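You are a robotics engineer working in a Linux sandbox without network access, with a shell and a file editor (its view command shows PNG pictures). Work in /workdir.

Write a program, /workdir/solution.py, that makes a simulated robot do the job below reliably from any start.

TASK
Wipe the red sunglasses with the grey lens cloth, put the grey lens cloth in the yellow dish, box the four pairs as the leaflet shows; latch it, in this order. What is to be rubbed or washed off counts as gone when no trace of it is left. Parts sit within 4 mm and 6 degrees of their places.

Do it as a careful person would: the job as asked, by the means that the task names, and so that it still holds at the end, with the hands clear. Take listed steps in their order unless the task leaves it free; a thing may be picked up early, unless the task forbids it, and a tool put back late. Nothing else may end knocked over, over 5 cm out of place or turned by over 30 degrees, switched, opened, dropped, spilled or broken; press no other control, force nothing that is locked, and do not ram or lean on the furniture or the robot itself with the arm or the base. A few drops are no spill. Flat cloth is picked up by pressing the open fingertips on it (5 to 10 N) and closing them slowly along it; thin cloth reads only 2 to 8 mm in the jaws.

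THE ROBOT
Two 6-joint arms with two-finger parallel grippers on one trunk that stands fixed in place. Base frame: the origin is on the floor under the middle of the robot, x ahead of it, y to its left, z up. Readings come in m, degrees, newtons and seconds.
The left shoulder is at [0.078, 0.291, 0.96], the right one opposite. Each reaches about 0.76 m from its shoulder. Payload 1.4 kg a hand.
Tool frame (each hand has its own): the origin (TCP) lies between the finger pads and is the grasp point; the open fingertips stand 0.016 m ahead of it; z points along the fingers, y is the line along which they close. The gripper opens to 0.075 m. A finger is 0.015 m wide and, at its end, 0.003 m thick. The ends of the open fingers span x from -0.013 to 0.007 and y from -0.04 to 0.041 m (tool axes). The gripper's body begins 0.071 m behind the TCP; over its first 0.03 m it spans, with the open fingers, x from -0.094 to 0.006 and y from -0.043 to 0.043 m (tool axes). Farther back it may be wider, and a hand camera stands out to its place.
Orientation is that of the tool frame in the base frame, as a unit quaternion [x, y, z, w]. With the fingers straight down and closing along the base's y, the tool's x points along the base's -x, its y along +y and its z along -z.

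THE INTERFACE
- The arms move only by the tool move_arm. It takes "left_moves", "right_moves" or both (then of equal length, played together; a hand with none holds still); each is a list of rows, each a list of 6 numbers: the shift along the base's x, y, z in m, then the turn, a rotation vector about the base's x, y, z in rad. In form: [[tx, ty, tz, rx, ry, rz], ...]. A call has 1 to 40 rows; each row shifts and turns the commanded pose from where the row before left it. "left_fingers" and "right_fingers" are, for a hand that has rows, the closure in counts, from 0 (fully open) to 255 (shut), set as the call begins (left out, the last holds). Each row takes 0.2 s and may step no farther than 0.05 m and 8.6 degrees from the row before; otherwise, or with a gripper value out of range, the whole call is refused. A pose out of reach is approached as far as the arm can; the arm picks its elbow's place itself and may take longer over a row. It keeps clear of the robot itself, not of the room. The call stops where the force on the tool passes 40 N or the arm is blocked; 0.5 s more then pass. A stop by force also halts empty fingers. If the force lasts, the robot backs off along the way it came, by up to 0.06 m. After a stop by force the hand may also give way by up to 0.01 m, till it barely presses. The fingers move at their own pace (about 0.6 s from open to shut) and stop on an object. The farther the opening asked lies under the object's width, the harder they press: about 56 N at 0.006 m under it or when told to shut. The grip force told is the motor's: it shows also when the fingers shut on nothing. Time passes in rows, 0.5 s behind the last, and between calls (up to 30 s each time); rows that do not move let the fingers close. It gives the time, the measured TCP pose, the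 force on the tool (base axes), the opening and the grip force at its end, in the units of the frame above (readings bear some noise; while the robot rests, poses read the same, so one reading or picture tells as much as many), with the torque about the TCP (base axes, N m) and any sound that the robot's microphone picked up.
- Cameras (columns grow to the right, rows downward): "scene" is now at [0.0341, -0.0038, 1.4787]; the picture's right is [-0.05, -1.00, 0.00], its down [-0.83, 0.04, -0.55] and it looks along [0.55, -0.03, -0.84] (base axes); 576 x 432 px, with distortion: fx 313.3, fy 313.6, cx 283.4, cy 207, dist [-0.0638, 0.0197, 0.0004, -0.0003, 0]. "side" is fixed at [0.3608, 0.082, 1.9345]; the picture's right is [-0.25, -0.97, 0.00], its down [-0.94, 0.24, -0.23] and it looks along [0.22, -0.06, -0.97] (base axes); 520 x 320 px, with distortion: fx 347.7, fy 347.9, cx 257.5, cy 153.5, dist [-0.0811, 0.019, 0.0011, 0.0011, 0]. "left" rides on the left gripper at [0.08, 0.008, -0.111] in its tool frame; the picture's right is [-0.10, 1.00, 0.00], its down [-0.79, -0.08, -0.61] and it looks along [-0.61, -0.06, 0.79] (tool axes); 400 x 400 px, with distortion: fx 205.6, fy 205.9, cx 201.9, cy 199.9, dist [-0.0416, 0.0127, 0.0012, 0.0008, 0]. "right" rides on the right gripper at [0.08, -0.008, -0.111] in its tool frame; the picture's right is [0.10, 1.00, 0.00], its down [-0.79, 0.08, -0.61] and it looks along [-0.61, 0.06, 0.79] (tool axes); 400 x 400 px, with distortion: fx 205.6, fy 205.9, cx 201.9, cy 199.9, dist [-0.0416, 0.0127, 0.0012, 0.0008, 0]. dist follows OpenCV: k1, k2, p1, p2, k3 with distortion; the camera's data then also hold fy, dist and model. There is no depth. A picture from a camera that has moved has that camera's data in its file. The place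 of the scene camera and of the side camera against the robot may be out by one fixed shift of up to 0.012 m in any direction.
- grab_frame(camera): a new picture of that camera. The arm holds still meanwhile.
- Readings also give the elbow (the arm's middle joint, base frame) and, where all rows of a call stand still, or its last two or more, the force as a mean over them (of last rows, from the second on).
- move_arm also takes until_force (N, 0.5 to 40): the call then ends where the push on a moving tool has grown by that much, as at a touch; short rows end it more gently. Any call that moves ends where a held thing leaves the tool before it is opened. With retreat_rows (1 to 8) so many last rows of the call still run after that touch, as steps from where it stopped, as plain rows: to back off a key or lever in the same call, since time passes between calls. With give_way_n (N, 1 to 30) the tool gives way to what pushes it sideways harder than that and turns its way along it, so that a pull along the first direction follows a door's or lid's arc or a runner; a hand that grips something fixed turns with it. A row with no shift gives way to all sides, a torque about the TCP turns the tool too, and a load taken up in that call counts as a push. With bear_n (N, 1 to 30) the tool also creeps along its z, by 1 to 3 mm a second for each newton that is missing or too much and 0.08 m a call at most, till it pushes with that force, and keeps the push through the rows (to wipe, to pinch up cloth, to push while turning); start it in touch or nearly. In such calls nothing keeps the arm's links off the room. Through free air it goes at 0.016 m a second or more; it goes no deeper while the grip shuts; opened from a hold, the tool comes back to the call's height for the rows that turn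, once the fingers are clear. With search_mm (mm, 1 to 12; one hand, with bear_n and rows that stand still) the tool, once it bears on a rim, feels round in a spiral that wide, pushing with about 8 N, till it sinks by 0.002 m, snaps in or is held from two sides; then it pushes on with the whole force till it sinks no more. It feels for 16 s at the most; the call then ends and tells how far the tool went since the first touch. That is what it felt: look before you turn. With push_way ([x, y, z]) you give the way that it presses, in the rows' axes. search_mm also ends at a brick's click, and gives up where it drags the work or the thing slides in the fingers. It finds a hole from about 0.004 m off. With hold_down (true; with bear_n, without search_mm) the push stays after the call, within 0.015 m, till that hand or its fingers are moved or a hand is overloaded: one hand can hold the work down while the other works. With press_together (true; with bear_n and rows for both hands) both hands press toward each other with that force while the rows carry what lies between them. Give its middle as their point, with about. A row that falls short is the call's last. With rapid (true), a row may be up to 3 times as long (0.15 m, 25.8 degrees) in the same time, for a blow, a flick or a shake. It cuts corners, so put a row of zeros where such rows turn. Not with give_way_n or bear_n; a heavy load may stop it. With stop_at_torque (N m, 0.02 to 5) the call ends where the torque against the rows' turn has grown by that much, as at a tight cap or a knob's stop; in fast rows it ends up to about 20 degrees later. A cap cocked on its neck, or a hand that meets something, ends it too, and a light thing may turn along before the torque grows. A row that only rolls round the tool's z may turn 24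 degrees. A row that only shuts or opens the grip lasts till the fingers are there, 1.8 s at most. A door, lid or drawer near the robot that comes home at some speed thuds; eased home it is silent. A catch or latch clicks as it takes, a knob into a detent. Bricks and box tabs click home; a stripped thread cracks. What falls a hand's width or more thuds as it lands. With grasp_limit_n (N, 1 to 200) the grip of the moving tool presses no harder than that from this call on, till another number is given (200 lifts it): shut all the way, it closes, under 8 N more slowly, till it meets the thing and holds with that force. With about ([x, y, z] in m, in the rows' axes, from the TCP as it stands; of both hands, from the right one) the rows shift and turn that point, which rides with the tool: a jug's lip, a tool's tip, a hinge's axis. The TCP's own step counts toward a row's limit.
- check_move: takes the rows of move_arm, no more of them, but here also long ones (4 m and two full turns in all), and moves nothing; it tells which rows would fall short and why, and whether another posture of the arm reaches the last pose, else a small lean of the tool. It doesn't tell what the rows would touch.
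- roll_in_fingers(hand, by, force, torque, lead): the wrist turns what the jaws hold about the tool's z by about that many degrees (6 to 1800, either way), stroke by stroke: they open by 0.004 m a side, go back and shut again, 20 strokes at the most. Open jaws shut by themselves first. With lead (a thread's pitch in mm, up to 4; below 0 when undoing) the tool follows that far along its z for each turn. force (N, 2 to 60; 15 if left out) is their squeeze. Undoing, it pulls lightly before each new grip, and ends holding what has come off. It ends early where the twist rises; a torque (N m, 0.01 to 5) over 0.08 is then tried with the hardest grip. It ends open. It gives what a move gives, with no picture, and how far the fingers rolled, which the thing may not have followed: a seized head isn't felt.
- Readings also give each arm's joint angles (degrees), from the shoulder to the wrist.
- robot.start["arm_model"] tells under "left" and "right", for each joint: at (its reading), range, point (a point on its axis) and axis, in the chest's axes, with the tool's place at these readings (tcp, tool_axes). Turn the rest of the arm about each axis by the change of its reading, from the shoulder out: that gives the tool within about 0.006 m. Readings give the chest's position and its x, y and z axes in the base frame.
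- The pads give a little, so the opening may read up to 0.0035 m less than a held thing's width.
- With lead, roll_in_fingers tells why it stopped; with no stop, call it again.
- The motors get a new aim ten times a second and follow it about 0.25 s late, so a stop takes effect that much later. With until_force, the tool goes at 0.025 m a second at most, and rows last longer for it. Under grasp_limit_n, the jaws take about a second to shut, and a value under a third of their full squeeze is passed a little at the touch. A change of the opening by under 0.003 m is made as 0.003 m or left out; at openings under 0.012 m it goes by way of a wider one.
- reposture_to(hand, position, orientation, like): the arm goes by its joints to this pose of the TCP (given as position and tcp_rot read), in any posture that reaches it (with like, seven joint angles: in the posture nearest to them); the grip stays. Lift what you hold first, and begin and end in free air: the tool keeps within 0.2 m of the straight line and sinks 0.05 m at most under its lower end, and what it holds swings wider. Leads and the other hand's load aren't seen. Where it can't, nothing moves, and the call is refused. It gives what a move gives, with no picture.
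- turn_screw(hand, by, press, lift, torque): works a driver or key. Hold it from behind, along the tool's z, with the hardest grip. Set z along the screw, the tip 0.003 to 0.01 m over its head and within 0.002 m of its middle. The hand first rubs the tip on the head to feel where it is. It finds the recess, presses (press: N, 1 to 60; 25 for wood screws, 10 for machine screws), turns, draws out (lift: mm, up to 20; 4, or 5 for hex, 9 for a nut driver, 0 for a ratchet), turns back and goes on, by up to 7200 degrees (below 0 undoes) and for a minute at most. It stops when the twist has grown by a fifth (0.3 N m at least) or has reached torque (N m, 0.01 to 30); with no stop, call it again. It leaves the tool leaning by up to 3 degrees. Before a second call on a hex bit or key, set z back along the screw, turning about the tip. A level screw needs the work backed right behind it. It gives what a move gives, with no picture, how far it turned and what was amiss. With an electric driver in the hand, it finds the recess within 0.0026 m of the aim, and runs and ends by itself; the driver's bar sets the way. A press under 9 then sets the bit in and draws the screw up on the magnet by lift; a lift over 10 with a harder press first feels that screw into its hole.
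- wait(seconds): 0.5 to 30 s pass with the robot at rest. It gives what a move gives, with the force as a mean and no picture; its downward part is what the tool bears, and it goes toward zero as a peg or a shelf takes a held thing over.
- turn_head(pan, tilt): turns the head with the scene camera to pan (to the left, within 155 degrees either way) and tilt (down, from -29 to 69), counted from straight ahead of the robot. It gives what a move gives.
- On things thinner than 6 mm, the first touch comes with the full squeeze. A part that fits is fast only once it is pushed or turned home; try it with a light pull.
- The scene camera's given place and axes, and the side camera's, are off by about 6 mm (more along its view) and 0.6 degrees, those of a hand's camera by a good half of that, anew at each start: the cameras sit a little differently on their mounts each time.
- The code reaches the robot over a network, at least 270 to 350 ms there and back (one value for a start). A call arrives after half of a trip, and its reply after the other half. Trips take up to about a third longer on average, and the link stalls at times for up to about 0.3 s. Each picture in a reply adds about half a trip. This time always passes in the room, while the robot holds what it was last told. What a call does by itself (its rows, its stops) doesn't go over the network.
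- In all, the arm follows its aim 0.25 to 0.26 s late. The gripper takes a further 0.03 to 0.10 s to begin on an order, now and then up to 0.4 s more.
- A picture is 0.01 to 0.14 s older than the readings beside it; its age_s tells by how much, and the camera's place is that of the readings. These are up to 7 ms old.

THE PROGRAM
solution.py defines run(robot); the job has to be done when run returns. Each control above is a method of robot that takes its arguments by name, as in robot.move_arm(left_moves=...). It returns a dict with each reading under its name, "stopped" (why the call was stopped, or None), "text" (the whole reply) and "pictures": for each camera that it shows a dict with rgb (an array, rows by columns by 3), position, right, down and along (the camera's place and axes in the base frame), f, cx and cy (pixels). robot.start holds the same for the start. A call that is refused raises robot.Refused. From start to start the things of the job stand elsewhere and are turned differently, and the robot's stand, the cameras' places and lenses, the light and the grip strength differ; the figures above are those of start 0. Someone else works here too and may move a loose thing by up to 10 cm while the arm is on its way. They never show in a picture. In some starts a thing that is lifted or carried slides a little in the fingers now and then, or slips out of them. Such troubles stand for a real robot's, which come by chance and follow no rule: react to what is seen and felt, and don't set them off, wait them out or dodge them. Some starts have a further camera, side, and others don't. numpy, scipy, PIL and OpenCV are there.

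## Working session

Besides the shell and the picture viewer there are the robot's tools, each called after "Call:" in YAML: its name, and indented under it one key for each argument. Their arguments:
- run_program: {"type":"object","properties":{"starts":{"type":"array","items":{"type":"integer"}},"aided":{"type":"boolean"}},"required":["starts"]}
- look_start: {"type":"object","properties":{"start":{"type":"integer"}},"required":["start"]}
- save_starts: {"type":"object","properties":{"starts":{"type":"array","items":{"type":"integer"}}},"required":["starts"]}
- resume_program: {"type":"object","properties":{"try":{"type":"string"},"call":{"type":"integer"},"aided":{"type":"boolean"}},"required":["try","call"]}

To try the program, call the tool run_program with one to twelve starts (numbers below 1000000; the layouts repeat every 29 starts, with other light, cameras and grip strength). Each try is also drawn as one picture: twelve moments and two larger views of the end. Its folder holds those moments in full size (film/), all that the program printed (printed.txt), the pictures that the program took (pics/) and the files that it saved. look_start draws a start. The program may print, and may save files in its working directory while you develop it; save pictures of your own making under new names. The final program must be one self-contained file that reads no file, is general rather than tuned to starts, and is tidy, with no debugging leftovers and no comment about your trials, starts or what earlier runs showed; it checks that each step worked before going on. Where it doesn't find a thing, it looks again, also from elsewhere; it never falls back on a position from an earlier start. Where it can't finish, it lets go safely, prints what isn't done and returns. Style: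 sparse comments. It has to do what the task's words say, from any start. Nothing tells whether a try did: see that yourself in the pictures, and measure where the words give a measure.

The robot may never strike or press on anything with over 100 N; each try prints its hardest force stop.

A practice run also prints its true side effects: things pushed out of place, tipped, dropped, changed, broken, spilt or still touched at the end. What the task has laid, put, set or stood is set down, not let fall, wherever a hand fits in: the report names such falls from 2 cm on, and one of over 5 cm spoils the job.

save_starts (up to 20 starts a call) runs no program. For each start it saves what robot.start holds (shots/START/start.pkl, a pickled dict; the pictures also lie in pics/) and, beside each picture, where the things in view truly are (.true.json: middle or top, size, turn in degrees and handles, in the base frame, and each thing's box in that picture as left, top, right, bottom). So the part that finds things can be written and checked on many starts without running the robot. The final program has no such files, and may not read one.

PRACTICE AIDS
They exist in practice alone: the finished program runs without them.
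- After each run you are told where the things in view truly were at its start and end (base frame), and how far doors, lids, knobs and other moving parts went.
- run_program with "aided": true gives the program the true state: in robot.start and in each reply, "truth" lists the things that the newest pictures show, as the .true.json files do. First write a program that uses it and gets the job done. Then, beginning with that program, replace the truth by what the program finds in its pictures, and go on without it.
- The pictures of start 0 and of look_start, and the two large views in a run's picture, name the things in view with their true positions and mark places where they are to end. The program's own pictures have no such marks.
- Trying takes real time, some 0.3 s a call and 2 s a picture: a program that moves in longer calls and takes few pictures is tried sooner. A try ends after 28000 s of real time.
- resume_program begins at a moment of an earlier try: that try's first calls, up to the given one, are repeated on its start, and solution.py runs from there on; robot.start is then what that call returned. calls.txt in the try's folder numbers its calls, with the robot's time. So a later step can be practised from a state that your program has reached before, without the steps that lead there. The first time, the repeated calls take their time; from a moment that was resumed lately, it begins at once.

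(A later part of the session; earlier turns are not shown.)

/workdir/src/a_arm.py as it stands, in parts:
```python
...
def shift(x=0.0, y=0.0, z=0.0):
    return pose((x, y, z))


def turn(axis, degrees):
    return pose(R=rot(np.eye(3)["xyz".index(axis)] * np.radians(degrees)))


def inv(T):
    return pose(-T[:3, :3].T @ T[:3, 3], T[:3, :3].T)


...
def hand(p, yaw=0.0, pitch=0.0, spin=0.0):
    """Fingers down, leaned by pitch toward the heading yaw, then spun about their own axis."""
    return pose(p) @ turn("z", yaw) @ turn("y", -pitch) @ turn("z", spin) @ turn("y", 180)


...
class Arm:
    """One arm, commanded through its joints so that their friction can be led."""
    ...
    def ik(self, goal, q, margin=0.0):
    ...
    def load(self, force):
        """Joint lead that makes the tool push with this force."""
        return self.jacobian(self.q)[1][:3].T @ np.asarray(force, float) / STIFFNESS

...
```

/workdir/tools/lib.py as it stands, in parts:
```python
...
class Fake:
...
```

```bash
cd /workdir && cat tools/lib.py tools/findtest.py tools/scenetest.py exp/data2.py exp/pick.py tools/up.py; cat shots/0/pics/000_scene.true.json | head -c 5000
```

```text
import sys,pickle,json,glob
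sys.path.insert(0,'/workdir/tools')
for _f in sorted(glob.glob('/workdir/src/?_*.py')): exec(compile(open(_f).read(),_f,'exec'))
from up import grid
np.set_printoptions(precision=4,suppress=True,linewidth=200)
def mm(v): return (np.asarray(v)*1000).round(1)
def fmt(e): return '%s mm %s deg'%(mm(e[:3]),np.degrees(e[3:6]).round(2))
class Fake:
    def __init__(s,start):
        s.start=start
        if 'arm_model' not in start: s.start=dict(start,arm_model=pickle.load(open('/workdir/shots/0/start.pkl','rb'))['arm_model'])
def frames(run):
    log=pickle.load(open(f'/workdir/runs/{run}/log.pkl','rb')); last=None; truth={}
    for e in log:
        if 'left_position' in e: last=e
        for t in e.get('truth') or []: truth[t['name']]=dict(t,n=e['n'])
        for c,p in (e.get('pictures') or {}).items():
            yield dict(n=e['n'],cam=c,pic=p,read=last,start=log[0],truth=dict(truth))
def canvas(rgb,s=2,g=0.7):
    im=cv2.resize(np.clip(rgb,0,255).astype(np.uint8)[:,:,::-1],None,fx=s,fy=s,interpolation=cv2.INTER_CUBIC)
    return (255*(im/255.)**g).astype(np.uint8)
def dots(im,uv,s=2,col=(0,255,0),r=0):
    for u,v in np.reshape(uv,(-1,2)):
        if np.isfinite(u+v) and abs(u)+abs(v)<1e4: cv2.circle(im,(int((u+.5)*s),int((v+.5)*s)),r,col,-1)
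from lib import *
import time
for i in list(range(0,40,2)):
    st=pickle.load(open(f'shots/{i}/start.pkl','rb'))
    tr={t['name']:t for f in glob.glob(f'shots/{i}/pics/*.true.json') for t in json.load(open(f))['things']}; b=tr['sunglasses box']['centre']
    t=time.time(); p,c=scan(View(st['pictures']['scene']),box_marks(),[.48,0,.75,0],[.16,.28,.56]); o='%2d box %s %.2f %.1fs |'%(i,mm(p-[b[0],b[1],.75,0])[[0,1,3]].astype(int),c,time.time()-t)
    arms={s:Arm(Fake(st),s) for s in('left','right')}; S=Scene(list(arms.values()))
    S.assume([0,1,2,3],[b[0],b[1],.753,0],[1e-4]*4); S.assume([4,5,6],[b[0],b[1],0],[1e-3]*3)
    for s,A in arms.items():
        v=View(st['pictures'][s]); A.mount,n=fit_mount(v,A); mask_gripper(v,A.mount,A.width); f=S.update(A,v); o+=' m%d %d/%.2f'%(n,f.count,f.share)
        for c in (('red','orange') if s=='left' else ('green','white')):
            g=Pair(c); p,cost=scan(v,{c:g.tubes()[::2,:3]},[b[0]-.05,b[1]+(.27 if s=='left' else -.27),.753,0],[.08,.2,.48])
            f=g.fit(v,flat(p),[.003,.003,.0005,.003,.003,.03,.03,.03]); e=f.pose[:2,3]-tr[c+' sunglasses']['centre'][:2]
            o+=' %s %.2f %.2f %s'%(c[0],cost,f.share,mm(e).round().astype(int))
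    print(o)
from lib import *
import time
def process(run,bx,by=0,show=True,two=False):
    F=[f for f in frames(run) if f['cam'] in('left','right')]
    arms={s:Arm(Fake(F[0]['start']),s) for s in('left','right')}; S=Scene(list(arms.values()))
    S.assume([0,1,2,3],[bx,by,.753,0],[1e-4]*4); S.assume([4,5,6],[bx,by,0],[1e-3]*3)
    for s,A in arms.items():
        c=[]
        for f in [f for f in F if f['cam']==s][:4]: A.read(f['read']); c.append(fit_mount(View(f['pic']),A))
        A.mount=max(c,key=lambda c:c[1])[0]
    for k in range(1+two):
      for f in F:
        A=arms[f['cam']]; A.read(f['read']); v=View(f['pic']); mask_gripper(v,A.mount,A.width); t=time.time()
        fit=S.update(A,v); f['v']=v; f['fit']=fit
        if show and k==two: print(f['n'],f['cam'],fit.count,'%.2f'%fit.share,fmt(fit.surprise),'%.2fs'%(time.time()-t))
    return F,S,arms
if __name__=='__main__':
    F,S,arms=process(sys.argv[1],float(sys.argv[2]))
    for s in arms: print(S.x[S.part[s]].round(1))
def run(robot):
    r=Spy(robot)
    try:
        L,R=Arm(r,'left'),Arm(r,'right')
        for A,s in((L,1),(R,-1)): A.go(hand([0.28,s*0.40,0.97]),speed=0.2)
        r.grab_frame(camera='scene')
        def shot(A,T,**k):
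            try: A.go(T,speed=0.2,hold=6,**k)
            except Failed as e: P('skip',e); return
            r.grab_frame(camera=A.side); P(r.n,A.side,np.degrees(A.q).round(),err(T,A.reading))
        for A,s in((L,1),(R,-1)):
            H=lambda x,y,z,yaw=0,pitch=0,spin=0:hand([x,s*y,z],s*yaw,pitch,s*spin)
            shot(A,H(.48,.05,.90,-20,25))
            shot(A,H(.48,.0,.86,-90,20))
            for y in(.195,.365):
                shot(A,H(.49,y,.87,0,5))
                shot(A,H(.46,y,.84,0,30))
                shot(A,H(.44,y,.86,0,60))
                shot(A,H(.45,y-.03,.85,-35,45))
                shot(A,H(.44,y-.05,.85,-90,5))
                shot(A,H(.50,y-.05,.85,-95,10))
                shot(A,H(.45,y+.02,.85,40,20))
                shot(A,H(.43,y,.83,-90,10),width=0.02 if y<.3 else 0)
                A.grip(OPEN)
            A.go(hand([0.28,s*0.40,0.97]),speed=0.2)
        shot(L,hand([.38,.08,1.0],-90,60))
        for sp,w in((0,OPEN),(90,OPEN),(90,0),(45,0)):
            R.go(hand([.38,-.04,.88],0,0,sp),speed=0.15,hold=5,width=w); r.grab_frame(camera='left'); r.grab_frame(camera='right'); P(r.n,'gripper',sp,w)
    finally: r.dump()
def run(robot):
    r=Spy(robot)
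    try:
        L,R=Arm(r,'left'),Arm(r,'right')
        A=R
        def H(x,y,z):
            d=np.hypot(x-0.06,y+0.3)
            return hand([x,y,z],np.degrees(np.arctan2(y+0.3,x-0.06)),max(30,(d-0.485)*245))
        A.go(H(0.55,-0.2,0.9))
        x,y=XY
        A.go(H(x,y,0.79),width=0.024,within=0.002)
        A.go(H(x,y,0.762),speed=0.05)
        A.push([0,0,-5]); p=A.reading[:3,3]; F=A.force
        A.grip(0.013,hold=1);A.grip(0,hold=3)
        P('  ',r.n,p,F,A.reading[:3,3],A.force,A.width)
        A.go(H(x-0.02,y,0.85),speed=0.05); P(A.width)
        A.go(H(0.5,y,0.95),speed=0.08); print('XY',XY,A.width)
    finally: r.dump()
import sys,cv2,numpy as np
# up.py out scale gamma [crop x0,y0,x1,y1] cols files...
def load(f,scale=2,gamma=1.0,crop=None):
    im=cv2.imread(f)
    if crop: im=im[crop[1]:crop[3],crop[0]:crop[2]]
    im=cv2.resize(im,None,fx=scale,fy=scale,interpolation=cv2.INTER_CUBIC)
    return (255*(im/255.)**gamma).astype(np.uint8)
def grid(ims,cols,labels=None):
    h=max(i.shape[0] for i in ims); w=max(i.shape[1] for i in ims)
    rows=(len(ims)+cols-1)//cols
    out=np.zeros((h*rows,w*cols,3),np.uint8)
    for k,i in enumerate(ims):
        r,c=divmod(k,cols); out[r*h:r*h+i.shape[0],c*w:c*w+i.shape[1]]=i
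        if labels: cv2.putText(out,str(labels[k]),(c*w+3,r*h+14),0,0.5,(0,255,255),1)
    return out
if __name__=='__main__':
    out,scale,gamma,crop,cols=sys.argv[1:6]
    crop=None if crop=='-' else [int(x) for x in crop.split(',')]
    fs=sys.argv[6:]
    cv2.imwrite(out,grid([load(f,float(scale),float(gamma),crop) for f in fs],int(cols),[ '/'.join(x for x in f.split('/') if x not in('pics','shots','tries'))[-28:] for f in fs]))
{"time_s": 0.0, "things": [{"name": "red sunglasses", "centre": [0.426, 0.195, 0.776], "size": [0.159, 0.019, 0.046], "yaw": -90.0, "tilt": 0, "foot_top_z": [0.753, 0.799], "box": [171, 231, 233, 245]}, {"name": "dish", "top": [0.686, 0.219, 0.754], "size": [0.184, 0.154], "yaw": -90.0}, {"name": "green sunglasses", "centre": [0.426, -0.195, 0.776], "size": [0.159, 0.019, 0.044], "yaw": -90.0, "tilt": 0, "foot_top_z": [0.753, 0.798], "box": [358, 224, 383, 237]}, {"name": "orange sunglasses", "centre": [0.423, 0.365, 0.775], "size": [0.137, 0.014, 0.044], "yaw": -90.0, "tilt": 0, "foot_top_z": [0.753, 0.797], "box": [110, 236, 162, 248]}, {"name": "white sunglasses", "centre": [0.426, -0.37, 0.776], "size": [0.159, 0.019, 0.046], "yaw": -90.0, "tilt": 0, "foot_top_z": [0.753, 0.799], "box": [390, 222, 448, 234]}, {"name": "sunglasses box", "centre": [0.487, 0.0, 0.769], "size": [0.176, 0.193, 0.031], "yaw": -90.0, "tilt": 0, "foot_top_z": [0.753, 0.784], "box": [243, 182, 314, 253]}, {"name": "padded display board", "centre": [0.487, 0.0, 0.751], "size": [0.9, 0.208, 0.005], "yaw": -90.0, "tilt": 0, "foot_top_z": [0.748, 0.753], "box": [105, 188, 450, 262]}, {"name": "green sunglasses right temple", "centre": [0.515, -0.12, 0.776], "handles": [[0.521, -0.119, 0.782]], "moves": "turns", "axis": [0.0, 0.0, -1.0], "pivot": [0.433, -0.118, 0.784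], "now": 0.0, "shut_open": [88.0, 0.0]}, {"name": "red sunglasses left temple", "centre": [0.515, 0.12, 0.775], "handles": [[0.521, 0.119, 0.781]], "moves": "turns", "axis": [0.0, 0.0, 1.0], "pivot": [0.433, 0.119, 0.784], "now": 0.0, "shut_open": [84.0, 0.0], "box": [232, 197, 234, 232]}, {"name": "red sunglasses right temple", "centre": [0.515, 0.27, 0.775], "handles": [[0.521, 0.271, 0.781]], "moves": "turns", "axis": [0.0, 0.0, -1.0], "pivot": [0.433, 0.271, 0.784], "now": 0.0, "shut_open": [88.0, 0.0]}, {"name": "orange sunglasses left temple", "centre": [0.51, 0.301, 0.776], "handles": [[0.516, 0.301, 0.782]], "moves": "turns", "axis": [0.0, 0.0, 1.0], "pivot": [0.428, 0.3, 0.784], "now": 0.0, "shut_open": [84.0, 0.0]}, {"name": "brass clasp", "centre": [0.63, 0.0, 0.991], "handles": [[0.635, 0.0, 1.002]], "moves": "turns", "axis": [0.0, 1.0, 0.0], "pivot": [0.627, 0.0, 0.976], "now": 90.0, "shut_open": [0.0, 90.0], "box": [268, 109, 279, 121]}, {"name": "sunglasses box lid", "centre": [0.623, 0.0, 0.877], "handles": [[0.632, -0.04, 0.973]], "moves": "turns", "axis": [0.0, 1.0, 0.0], "pivot": [0.585, 0.0, 0.785], "now": 100.0, "shut_open": [0.0, 100.0], "box": [237, 115, 310, 185]}, {"name": "green sunglasses left temple", "centre": [0.515, -0.27, 0.776], "handles": [[0.521, -0.271, 0.782]], "moves": "turns", "axis": [0.0, 0.0, 1.0], "pivot": [0.433, -0.272, 0.784], "now": 0.0, "shut_open": [84.0, 0.0], "box": [372, 194, 383, 224]}, {"name": "white sunglasses right temple", "centre": [0.515, -0.295, 0.775], "handles": [[0.521, -0.294, 0.781]], "moves": "turns", "axis": [0.0, 0.0, -1.0], "pivot": [0.433, -0.294, 0.784], "now": 0.0, "shut_open": [88.0, 0.0], "box": [383, 197, 391, 224]}, {"name": "orange sunglasses right temple", "centre": [0.51, 0.429, 0.776], "handles":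 [[0.516, 0.429, 0.782]], "moves": "turns", "axis": [0.0, 0.0, -1.0], "pivot": [0.428, 0.43, 0.784], "now": 0.0, "shut_open": [88.0, 0.0], "box": [110, 204, 129, 239]}]}
```

View /workdir/start0/pics/000_scene.png

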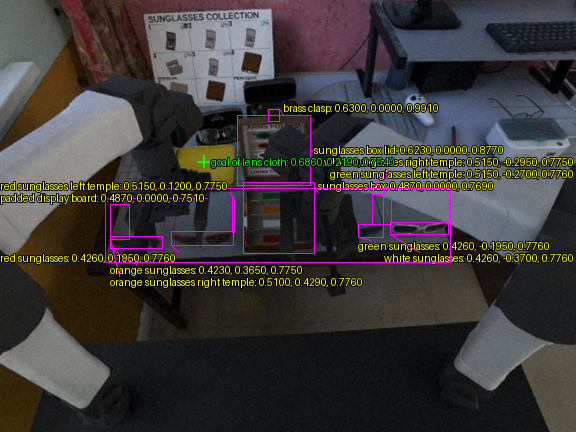

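```bash
cd /workdir && ls runs runs/017_start13 | head -80 && python3 tools/up.py v/a.png 3 0.7 80,80,500,290 1 runs/017_start13/p0003_scene.png
```

```text
runs:
003_start1
004_start16
005_start13
006_start13
007_start13
008_start13
009_start13
010_start13
011_start13
012_start11
012_start13
013_start13
014_start13
015_start13
016_start0
016_start1
016_start2
017_start13

runs/017_start13:
calls.txt
film
film.png
log.pkl
out.txt
p0003_scene.png
p0005_left.png
p0007_left.png
p0009_left.png
p0011_left.png
p0013_left.png
p0015_left.png
p0017_left.png
p0019_left.png
p0021_left.png
p0023_left.png
p0026_left.png
p0028_left.png
p0030_left.png
p0032_left.png
p0034_left.png
p0036_left.png
p0038_left.png
p0040_left.png
p0044_right.png
p0046_right.png
p0048_right.png
p0050_right.png
p0052_right.png
p0054_right.png
p0056_right.png
p0058_right.png
p0060_right.png
p0062_right.png
p0065_right.png
p0067_right.png
p0069_right.png
p0071_right.png
p0073_right.png
p0075_right.png
p0077_right.png
p0079_right.png
p0083_left.png
p0085_left.png
p0086_right.png
p0088_left.png
p0089_right.png
p0091_left.png
p0092_right.png
p0094_left.png
p0095_right.png
pics
printed.txt
solution.py
```

View /workdir/v/a.png

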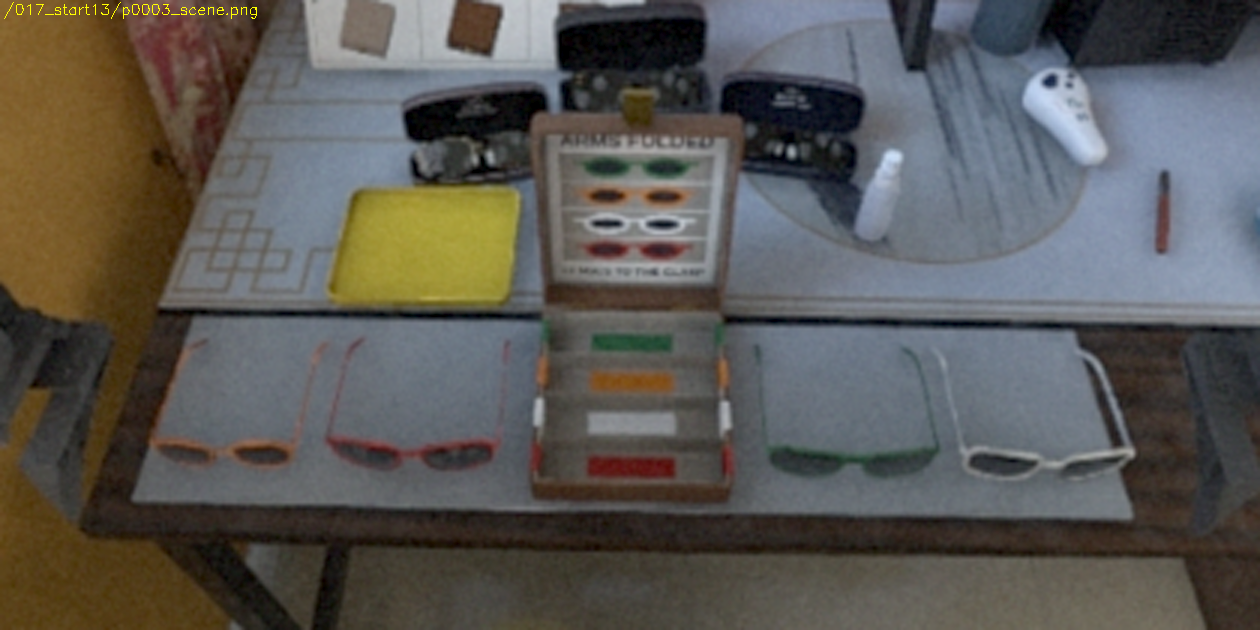

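```bash
cd /workdir && cat > tools/meet.py <<'EOF'
from lib import *
import itertools
st=pickle.load(open('shots/0/start.pkl','rb'))
A={1:Arm(Fake(st),'left'),-1:Arm(Fake(st),'right')}
print(np.degrees(A[1].limits).T); print(A[1].points, A[1].axes, A[1].tool)
def sol(a,T):
    q,m=a.ik(T,np.radians([30,10,80,20,90,0])); return q,m,np.degrees(np.minimum(q-a.limits[:,0],a.limits[:,1]-q).min())
for s in(1,):
  for x0,z0,yaw,pitch,lx,ly in [(.36,1.08,90,80,30,0),(.36,1.08,80,80,30,15),(.36,1.05,70,80,30,15),(.36,1.0,70,80,30,15),(.40,1.08,70,85,25,15),(.33,1.0,70,80,30,15),(.33,1.0,90,70,40,0)]:
    H=hand([x0,0,z0],-s*yaw,pitch); G=H@inv(hand([-.0085,s*.004,.037],-s*90,20))
    q,m,mg=sol(A[s],H); print(x0,z0,yaw,pitch,lx,ly,'holder',np.degrees(q).round(),round(m,4),G[:3,2])
    for p in [(.07,.10),(.012,.02),(.07,-.10)]:
        T=G@shift(*p,.035)@turn('x',-s*lx)@turn('y',ly)@turn('z',180)
        q,m,mg=sol(A[-s],T); print('     ',T[:3,3],T[:3,2],np.degrees(q).round(),round(m,4))
EOF
python3 tools/meet.py
```

```text
[[-148.  -88.    2.  -88.    2. -118.]
 [ 173.  118.  175.   88.  178.  118.]]
[[0.06   0.2999 0.9191]
 [0.078  0.2911 0.96  ]
 [0.1063 0.2773 1.2221]
 [0.3318 0.1672 1.2479]
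 [0.368  0.1496 1.1743]
 [0.3329 0.1669 1.1386]] [[ 0.      0.     -1.    ]
 [ 0.4386  0.8987  0.    ]
 [ 0.4386  0.8987  0.    ]
 [ 0.4386  0.8987  0.    ]
 [ 0.8986 -0.4386  0.0098]
 [-0.0116 -0.0014  0.9999]] [[-0.9998  0.0131  0.0116  0.2904]
 [ 0.0131  0.9999  0.0014  0.1677]
 [-0.0116  0.0016 -0.9999  1.0071]
 [ 0.      0.      0.      1.    ]]
0.36 1.08 90 80 30 0 holder [ 26.  -1. 115.  -2.  27. -20.] 0.0 [-0.     0.866  0.5  ]
      [0.4385 0.0463 0.9959] [-0.  1.  0.] [ 23.  41. 103. -54.  23.  90.] 0.0
      [0.3805 0.0063 1.0651] [-0.  1.  0.] [ 21.  20. 119. -48.  21.  90.] 0.0
      [ 0.4385 -0.0537  1.1691] [-0.  1.  0.] [ 11.  19.  94. -23.  11.  90.] 0.0
0.36 1.08 80 80 30 15 holder [ 28.  -6. 121.  -9.  39. -12.] 0.0 [-0.1504  0.8529  0.5   ]
      [0.4293 0.0592 0.9959] [0.0872 0.9962 0.    ] [ 25.  38. 109. -57.  30.  90.] 0.0
      [0.3791 0.0097 1.0651] [0.0872 0.9962 0.    ] [ 22.  17. 123. -50.  27.  90.] 0.0
      [ 0.4466 -0.0393  1.1691] [0.0872 0.9962 0.    ] [ 12.  18.  95. -23.  17.  90.] 0.0
0.36 1.05 70 80 30 15 holder [ 32.  -9. 132. -20.  53.  -8.] 0.0 [-0.2962  0.8138  0.5   ]
      [0.4179 0.0703 0.9659] [-0.0872  0.9962  0.    ] [ 27.  46. 102. -58.  22.  90.] 0.0
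      [0.3771 0.0129 1.0351] [-0.0872  0.9962  0.    ] [ 22.  26. 117. -54.  17.  90.] 0.0
      [ 0.4521 -0.0236  1.1391] [-0.0872  0.9962  0.    ] [ 14.  28.  88. -26.   9.  90.] 0.0
0.36 1.0 70 80 30 15 holder [ 32.  -3. 139. -34.  53.  -8.] 0.0 [-0.2962  0.8138  0.5   ]
      [0.4179 0.0703 0.9159] [-0.0872  0.9962  0.    ] [ 27.  54. 101. -65.  22.  90.] 0.0
      [0.3771 0.0129 0.9851] [-0.0872  0.9962  0.    ] [ 22.  34. 120. -64.  17.  90.] 0.0
      [ 0.4521 -0.0236  1.0891] [-0.0872  0.9962  0.    ] [ 14.  31.  95. -36.   9.  90.] 0.0
0.4 1.08 70 85 25 15 holder [ 27.  -3. 124. -25.  48.  -5.] 0.0 [-0.31    0.8517  0.4226]
      [0.4605 0.0633 0.9921] [-0.0872  0.9962 -0.    ] [ 24.  49.  89. -48.  19.  90.] 0.0
      [0.4176 0.0117 1.0647] [-0.0872  0.9962 -0.    ] [ 20.  29. 104. -44.  15.  90.] 0.0
      [ 0.4894 -0.0162  1.1734] [-0.0872  0.9962 -0.    ] [ 14.  36.  67. -14.   9.  90.] 0.0
0.33 1.0 70 80 30 15 holder [ 35.  -9. 145. -33.  56.  -7.] 0.0 [-0.2962  0.8138  0.5   ]
      [0.3879 0.0703 0.9159] [-0.0872  0.9962  0.    ] [ 28.  51. 109. -70.  23.  90.] 0.0
      [0.3471 0.0129 0.9851] [-0.0872  0.9962  0.    ] [ 24.  30. 127. -67.  19.  90.] 0.0
      [ 0.4221 -0.0236  1.0891] [-0.0872  0.9962  0.    ] [ 15.  26. 104. -39.  10.  90.] 0.0
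0.33 1.0 90 70 40 0 holder [ 30.  -1. 124.   3.  36. -30.] 0.0 [-0.      0.766   0.6428]
      [0.4085 0.0602 0.9252] [-0.  1.  0.] [ 26.  49. 110. -69.  26.  90.] 0.0
      [0.3505 0.0088 0.9865] [-0.  1.  0.] [ 23.  28. 131. -69.  23.  90.] 0.0
      [ 0.4085 -0.0684  1.0784] [-0.  1.  0.] [  9.  19. 115. -45.   9.  90.] 0.0
```

```bash
cd /workdir && cat > tools/meet.py <<'EOF'
from lib import *
import itertools
st=pickle.load(open('shots/0/start.pkl','rb'))
A={1:Arm(Fake(st),'left'),-1:Arm(Fake(st),'right')}
lo=np.array([-140,-80,15,-85,25,-118]);hi=np.array([160,110,160,85,155,118])
def sol(a,T):
    q,m=a.ik(T,np.radians([30,10,80,20,90,0])); d=np.degrees(q); return d,(np.minimum(d-lo,hi-d).min() if m<1e-3 else -50)
s=1; res=[]
for x0,z0,yaw,pitch,spin in itertools.product((.34,.40),(.92,1.0),(20,45,70),(30,50,70,90),(-110,-90,-60,60,90,110)):
    H=hand([x0,0,z0],-s*yaw,pitch,s*spin); G=H@inv(hand([-.0085,s*.004,.037],-s*90,20))
    q,mg=sol(A[s],H)
    if mg<5 or G[2,0]<0: continue
    for e,fin in((0,0),(0,180),(20,180),(40,180)):
        ms=[];qs=[]
        for p in [(.012,.0),(.07,.10),(.07,-.10)]:
            T=G@hand([*p,.035],180,90+e,fin); d,m=sol(A[-s],T); ms.append(m); qs.append(d.round())
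            if m<0: break
        res.append((min(ms+[mg]),e,fin,x0,z0,yaw,pitch,spin,q.round(),qs[0],G[:3,0].round(2)))
for k in((0,0),(0,180),(20,180),(40,180)):
    for r in sorted([r for r in res if r[1:3]==k],key=lambda r:-r[0])[:5]: print('%.0f'%r[0],*r[1:])
EOF
time python3 tools/meet.py
```

```text
2 0 0 0.34 0.92 70 50 -90 [  45.   -1.  140.   -7.   71. -107.] [ 35.  17.  99.  52.  52. -90.] [ 0.22 -0.6   0.77]
-2 0 0 0.4 0.92 45 50 -110 [  47.    9.  133.  -12.   92. -108.] [  29.   23.   93.   51.   48. -114.] [ 0.19 -0.67  0.72]
-50 0 0 0.34 0.92 20 30 -110 [ 60.  15. 110.  31. 109. -74.] [  26.   45.   69.   88.   32. -118.] [ 0.65 -0.6   0.47]
-50 0 0 0.34 0.92 20 30 -90 [ 59.  17. 106.  33. 108. -55.] [  25.   63.   30.   88.   30. -118.] [ 0.81 -0.3   0.5 ]
-50 0 0 0.34 0.92 20 30 -60 [ 57.  18. 101.  36. 107. -27.] [  25.   62.   29.   83.   33. -118.] [0.88 0.21 0.43]
9 0 180 0.34 0.92 45 50 -110 [  56.    2.  142.  -13.   99. -103.] [24. 26. 99. 46. 47. 60.] [ 0.19 -0.67  0.72]
5 0 180 0.34 0.92 70 30 -90 [  48.    6.  120.   26.   79. -109.] [ 20.  33. 103.  44.  30.  71.] [ 0.3  -0.81  0.5 ]
1 0 180 0.34 0.92 70 50 -90 [  45.   -1.  140.   -7.   71. -107.] [25. 26. 98. 52. 50. 76.] [ 0.22 -0.6   0.77]
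-2 0 180 0.34 0.92 45 30 -110 [  55.    7.  121.   23.   95. -101.] [20. 37. 97. 50. 28. 55.] [ 0.33 -0.82  0.47]
-50 0 180 0.34 0.92 20 30 -110 [ 60.  15. 110.  31. 109. -74.] [24. 70. 35. 88. 36. 16.] [ 0.65 -0.6   0.47]
-1 20 180 0.4 0.92 45 50 -110 [  47.    9.  133.  -12.   92. -108.] [19. 60. 53. 86. 32. 35.] [ 0.19 -0.67  0.72]
-2 20 180 0.4 1.0 45 90 -110 [  48.   18.  150.  -78.   93. -110.] [29. 41. 44. 87. 68. 52.] [-0.24 -0.24  0.94]
-12 20 180 0.34 1.0 70 30 -90 [  48.    2.  105.   45.   79. -109.] [20. 43. 82. 87. 13. 39.] [ 0.3  -0.81  0.5 ]
-12 20 180 0.34 0.92 70 30 -90 [  48.    6.  120.   26.   79. -109.] [20. 52. 86. 74. 13. 39.] [ 0.3  -0.81  0.5 ]
-50 20 180 0.34 0.92 20 30 -110 [ 60.  15. 110.  31. 109. -74.] [24. 79. 19. 85. 32. -6.] [ 0.65 -0.6   0.47]
-50 40 180 0.34 0.92 20 30 -110 [ 60.  15. 110.  31. 109. -74.] [ 24.  73.  25.  82.  31. -19.] [ 0.65 -0.6   0.47]
-50 40 180 0.34 0.92 20 30 -90 [ 59.  17. 106.  33. 108. -55.] [26. 67. 22. 82. 46. -4.] [ 0.81 -0.3   0.5 ]
-50 40 180 0.34 0.92 20 30 -60 [ 57.  18. 101.  36. 107. -27.] [32. 60. 20. 82. 71.  7.] [0.88 0.21 0.43]
-50 40 180 0.34 0.92 20 50 -110 [ 65.  11. 129.   0. 123. -77.] [26. 72. 27. 82. 38. -5.] [ 0.45 -0.53  0.72]
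-50 40 180 0.34 0.92 20 50 -90 [ 64.  11. 125.   3. 122. -58.] [28. 66. 23. 82. 52.  8.] [ 0.6  -0.22  0.77]
real	0m9.222s
user	0m9.312s
sys	0m0.068s
```

```bash
cd /workdir && cat > tools/meet.py <<'EOF'
from lib import *
import itertools
st=pickle.load(open('shots/0/start.pkl','rb'))
A={1:Arm(Fake(st),'left'),-1:Arm(Fake(st),'right')}
lo=np.array([-140,-80,15,-85,25,-118]);hi=np.array([160,110,160,85,155,118])
def sol(a,T):
    q,m=a.ik(T,np.radians([30,10,80,20,90,0])); d=np.degrees(q); return d.round(),round(np.minimum(d-lo,hi-d).min() if m<1e-3 else -50)
s=1
for x0,y0,z0,yaw,pitch,spin,lx,ly in [(.36,0,1.0,70,90,-90,60,0),(.36,0,1.0,80,80,-90,55,0),(.36,0,1.0,80,80,-60,50,0),(.36,0,1.0,80,70,-45,55,0),(.33,0,1.0,80,70,-45,55,0),(.33,0,1.0,90,70,-45,50,0),(.33,0,1.0,90,60,-45,55,0),(.36,.03,1.0,85,75,-60,55,0),(.36,-.03,1.0,85,75,-60,55,0)]:
    H=hand([x0,y0,z0],-s*yaw,pitch,s*spin); G=H@inv(hand([-.0085,s*.004,.037],-s*90,15))
    print(x0,y0,z0,yaw,pitch,spin,lx,ly,'holder',*sol(A[s],H),'Gx',G[:3,0].round(2),'Gy',G[:3,1].round(2))
    for p in [(.07,.11),(.012,.0),(.07,-.11)]:
        T=G@shift(*p,.035)@turn('x',s*lx)@turn('y',ly)@turn('z',180)
        print('     ',T[:3,3].round(3),T[:3,2].round(2),*sol(A[-s],T))
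        T=G@shift(*p,.035)@turn('x',-s*lx)@turn('y',ly)@turn('z',180)
        print('                                                   -',T[:3,2].round(2),*sol(A[-s],T))
EOF
time python3 tools/meet.py
```

```text
0.36 0 1.0 70 90 -90 60 0 holder [ 38.   9. 156. -75.  58. -90.] 4 Gx [ 0. -0.  1.] Gy [0.82 0.57 0.  ]
      [0.448 0.059 1.078] [-1.   -0.09  0.  ] [  27.   63.   13.   88.    9. -118.] -50
                                                   - [0.42 0.91 0.  ] [ 33.  12. 115. -36.  58.  -0.] 33
      [ 0.358 -0.004  1.02 ] [-1.   -0.09  0.  ] [  20.   67.    5.   88.    9. -118.] -50
                                                   - [0.42 0.91 0.  ] [ 33.  -4. 147. -53.  58.  -0.] 13
      [ 0.268 -0.067  1.078] [-1.   -0.09  0.  ] [  17.   58.    2.   88.    7. -118.] -50
                                                   - [0.42 0.91 0.  ] [ 31. -44. 154. -20.  56.  -0.] 6
0.36 0 1.0 80 80 -90 55 0 holder [  33.   -0.  148.  -44.   44. -101.] 12 Gx [ 0.03 -0.17  0.98] Gy [0.91 0.42 0.04]
      [0.459 0.029 1.082] [-0.98  0.17  0.06] [  23.   63.   12.   88.    2. -118.] -50
                                                   - [0.5  0.85 0.13] [ 30.  12. 122. -53.  60.  11.] 32
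      [ 0.358 -0.007  1.02 ] [-0.98  0.17  0.06] [  22.   72.    5.   88.    4. -118.] -50
                                                   - [0.5  0.85 0.13] [ 34.   1. 153. -72.  64.  10.] 7
      [ 0.26  -0.063  1.072] [-0.98  0.17  0.06] [  19.   49.   24.   88.    2. -118.] -50
                                                   - [0.5  0.85 0.13] [ 37. -47. 164. -36.  67.  10.] -4
0.36 0 1.0 80 80 -60 50 0 holder [ 32.  -3. 144. -37.  43. -71.] 16 Gx [ 0.52 -0.06  0.85] Gy [ 0.76  0.48 -0.43]
      [0.483 0.044 1.021] [-0.83  0.2   0.52] [ 22.  96.  29. -88.  30. 118.] -50
                                                   - [ 0.34  0.93 -0.14] [ 26.  24. 104. -27.  46.  23.] 21
      [ 0.368 -0.005  1.019] [-0.83  0.2   0.52] [ 20. 106.  22. -88.  22. 118.] -50
                                                   - [ 0.34  0.93 -0.14] [ 27.  -0. 135. -34.  47.  23.] 22
      [ 0.314 -0.061  1.115] [-0.83  0.2   0.52] [ 16. 109.   5. -88.  28. 118.] -50
                                                   - [ 0.34  0.93 -0.14] [ 20. -24. 130.  -3.  41.  21.] 16
0.36 0 1.0 80 70 -45 55 0 holder [ 34.  -5. 133. -10.  47. -65.] 22 Gx [ 0.74 -0.12  0.66] Gy [ 0.59  0.59 -0.55]
      [0.481 0.052 0.993] [-0.67 -0.02  0.74] [ 25. 105.  29. -88.  47. 118.] -50
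                                                   - [ 0.3   0.94 -0.17] [ 25.  30. 102. -28.  43.  37.] 18
      [ 0.373 -0.006  1.015] [-0.67 -0.02  0.74] [ 23. 118.   2. -85.  44. 118.] -50
                                                   - [ 0.3   0.94 -0.17] [ 24.   4. 132. -32.  42.  37.] 17
      [ 0.351 -0.078  1.114] [-0.67 -0.02  0.74] [ 17. 112.   6. -88.  48. 118.] -50
                                                   - [ 0.3   0.94 -0.17] [ 12. -13. 122.  -0.  31.  32.] 6
0.33 0 1.0 80 70 -45 55 0 holder [ 37. -11. 138. -11.  50. -63.] 22 Gx [ 0.74 -0.12  0.66] Gy [ 0.59  0.59 -0.55]
      [0.451 0.052 0.993] [-0.67 -0.02  0.74] [ 25. 110.  19. -88.  42. 118.] -50
                                                   - [ 0.3   0.94 -0.17] [ 27.  25. 110. -32.  45.  38.] 20
      [ 0.343 -0.006  1.015] [-0.67 -0.02  0.74] [ 25. 110.  18. -88.  44. 118.] -50
                                                   - [ 0.3   0.94 -0.17] [ 26.  -2. 138. -32.  45.  38.] 20
      [ 0.321 -0.078  1.114] [-0.67 -0.02  0.74] [ 17. 111.  14. -88.  46. 118.] -50
                                                   - [ 0.3   0.94 -0.17] [ 14. -20. 127.   1.  33.  33.] 8
0.33 0 1.0 90 70 -45 50 0 holder [ 33.  -7. 133.  -2.  38. -73.] 13 Gx [ 0.71 -0.24  0.66] Gy [ 0.68  0.48 -0.55]
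      [0.458 0.03  0.993] [-0.64  0.18  0.75] [ 23. 108.  27. -88.  44. 118.] -50
                                                   - [ 0.41  0.91 -0.1 ] [ 25.  24. 118. -44.  49.  43.] 24
      [ 0.342 -0.009  1.015] [-0.64  0.18  0.75] [ 26. 112.  16. -88.  46. 118.] -50
                                                   - [ 0.41  0.91 -0.1 ] [ 28.  -3. 145. -44.  52.  44.] 15
      [ 0.308 -0.075  1.114] [-0.64  0.18  0.75] [ 14. 118.  83. -88.   9. 118.] -50
                                                   - [ 0.41  0.91 -0.1 ] [ 17. -28. 137. -10.  41.  41.] 16
0.33 0 1.0 90 60 -45 55 0 holder [ 36.  -5. 123.  17.  45. -80.] 20 Gx [ 0.71 -0.35  0.61] Gy [ 0.68  0.57 -0.46]
      [0.458 0.031 0.998] [-0.66 -0.04  0.75] [ 26. 110.  29. -88.  57. 118.] -50
                                                   - [ 0.45  0.89 -0.01] [ 25.  25. 121. -56.  52.  52.] 27
      [ 0.342 -0.011  1.013] [-0.66 -0.04  0.75] [ 27. 111.  17. -88.  54. 118.] -50
                                                   - [ 0.45  0.89 -0.01] [ 28.  -0. 150. -59.  55.  52.] 10
      [ 0.308 -0.094  1.099] [-0.66 -0.04  0.75] [ 12. 118.  55. -88.  11. 118.] -50
                                                   - [ 0.45  0.89 -0.01] [ 12. -30. 147. -26.  39.  51.] 13
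0.36 0.03 1.0 85 75 -60 55 0 holder [ 26.  -6. 140. -15.  34. -84.] 9 Gx [ 0.52 -0.18  0.84] Gy [ 0.8   0.45 -0.4 ]
      [0.486 0.061 1.023] [-0.83  0.14  0.54] [ 22.  99.  21. -88.  30. 118.] -50
                                                   - [ 0.48  0.87 -0.11] [ 30.  24. 107. -33.  59.  29.] 34
      [0.368 0.023 1.018] [-0.83  0.14  0.54] [ 25. 115.   9. -88.  30. 118.] -50
                                                   - [ 0.48  0.87 -0.11] [ 34.   0. 138. -41.  63.  29.] 22
      [ 0.31  -0.037  1.11 ] [-0.83  0.14  0.54] [ 21. 107.  12. -88.  35. 118.] -50
                                                   - [ 0.48  0.87 -0.11] [ 30. -28. 136. -10.  59.  29.] 24
0.36 -0.03 1.0 85 75 -60 55 0 holder [ 36.   1. 135. -23.  43. -77.] 18 Gx [ 0.52 -0.18  0.84] Gy [ 0.8   0.45 -0.4 ]
      [0.486 0.001 1.023] [-0.83  0.14  0.54] [ 17. 109.   3. -82.  30. 118.] -50
                                                   - [ 0.48  0.87 -0.11] [ 22.  18. 114. -34.  51.  27.] 26
      [ 0.368 -0.037  1.018] [-0.83  0.14  0.54] [ 16. 110.  18. -88.  26. 118.] -50
                                                   - [ 0.48  0.87 -0.11] [ 24.  -7. 144. -39.  53.  28.] 16
      [ 0.31  -0.097  1.11 ] [-0.83  0.14  0.54] [ 11. 118.   2. -88.  29. 118.] -50
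                                                   - [ 0.48  0.87 -0.11] [ 15. -34. 138.  -5.  44.  26.] 19
real	0m1.286s
user	0m1.403s
sys	0m0.060s
```

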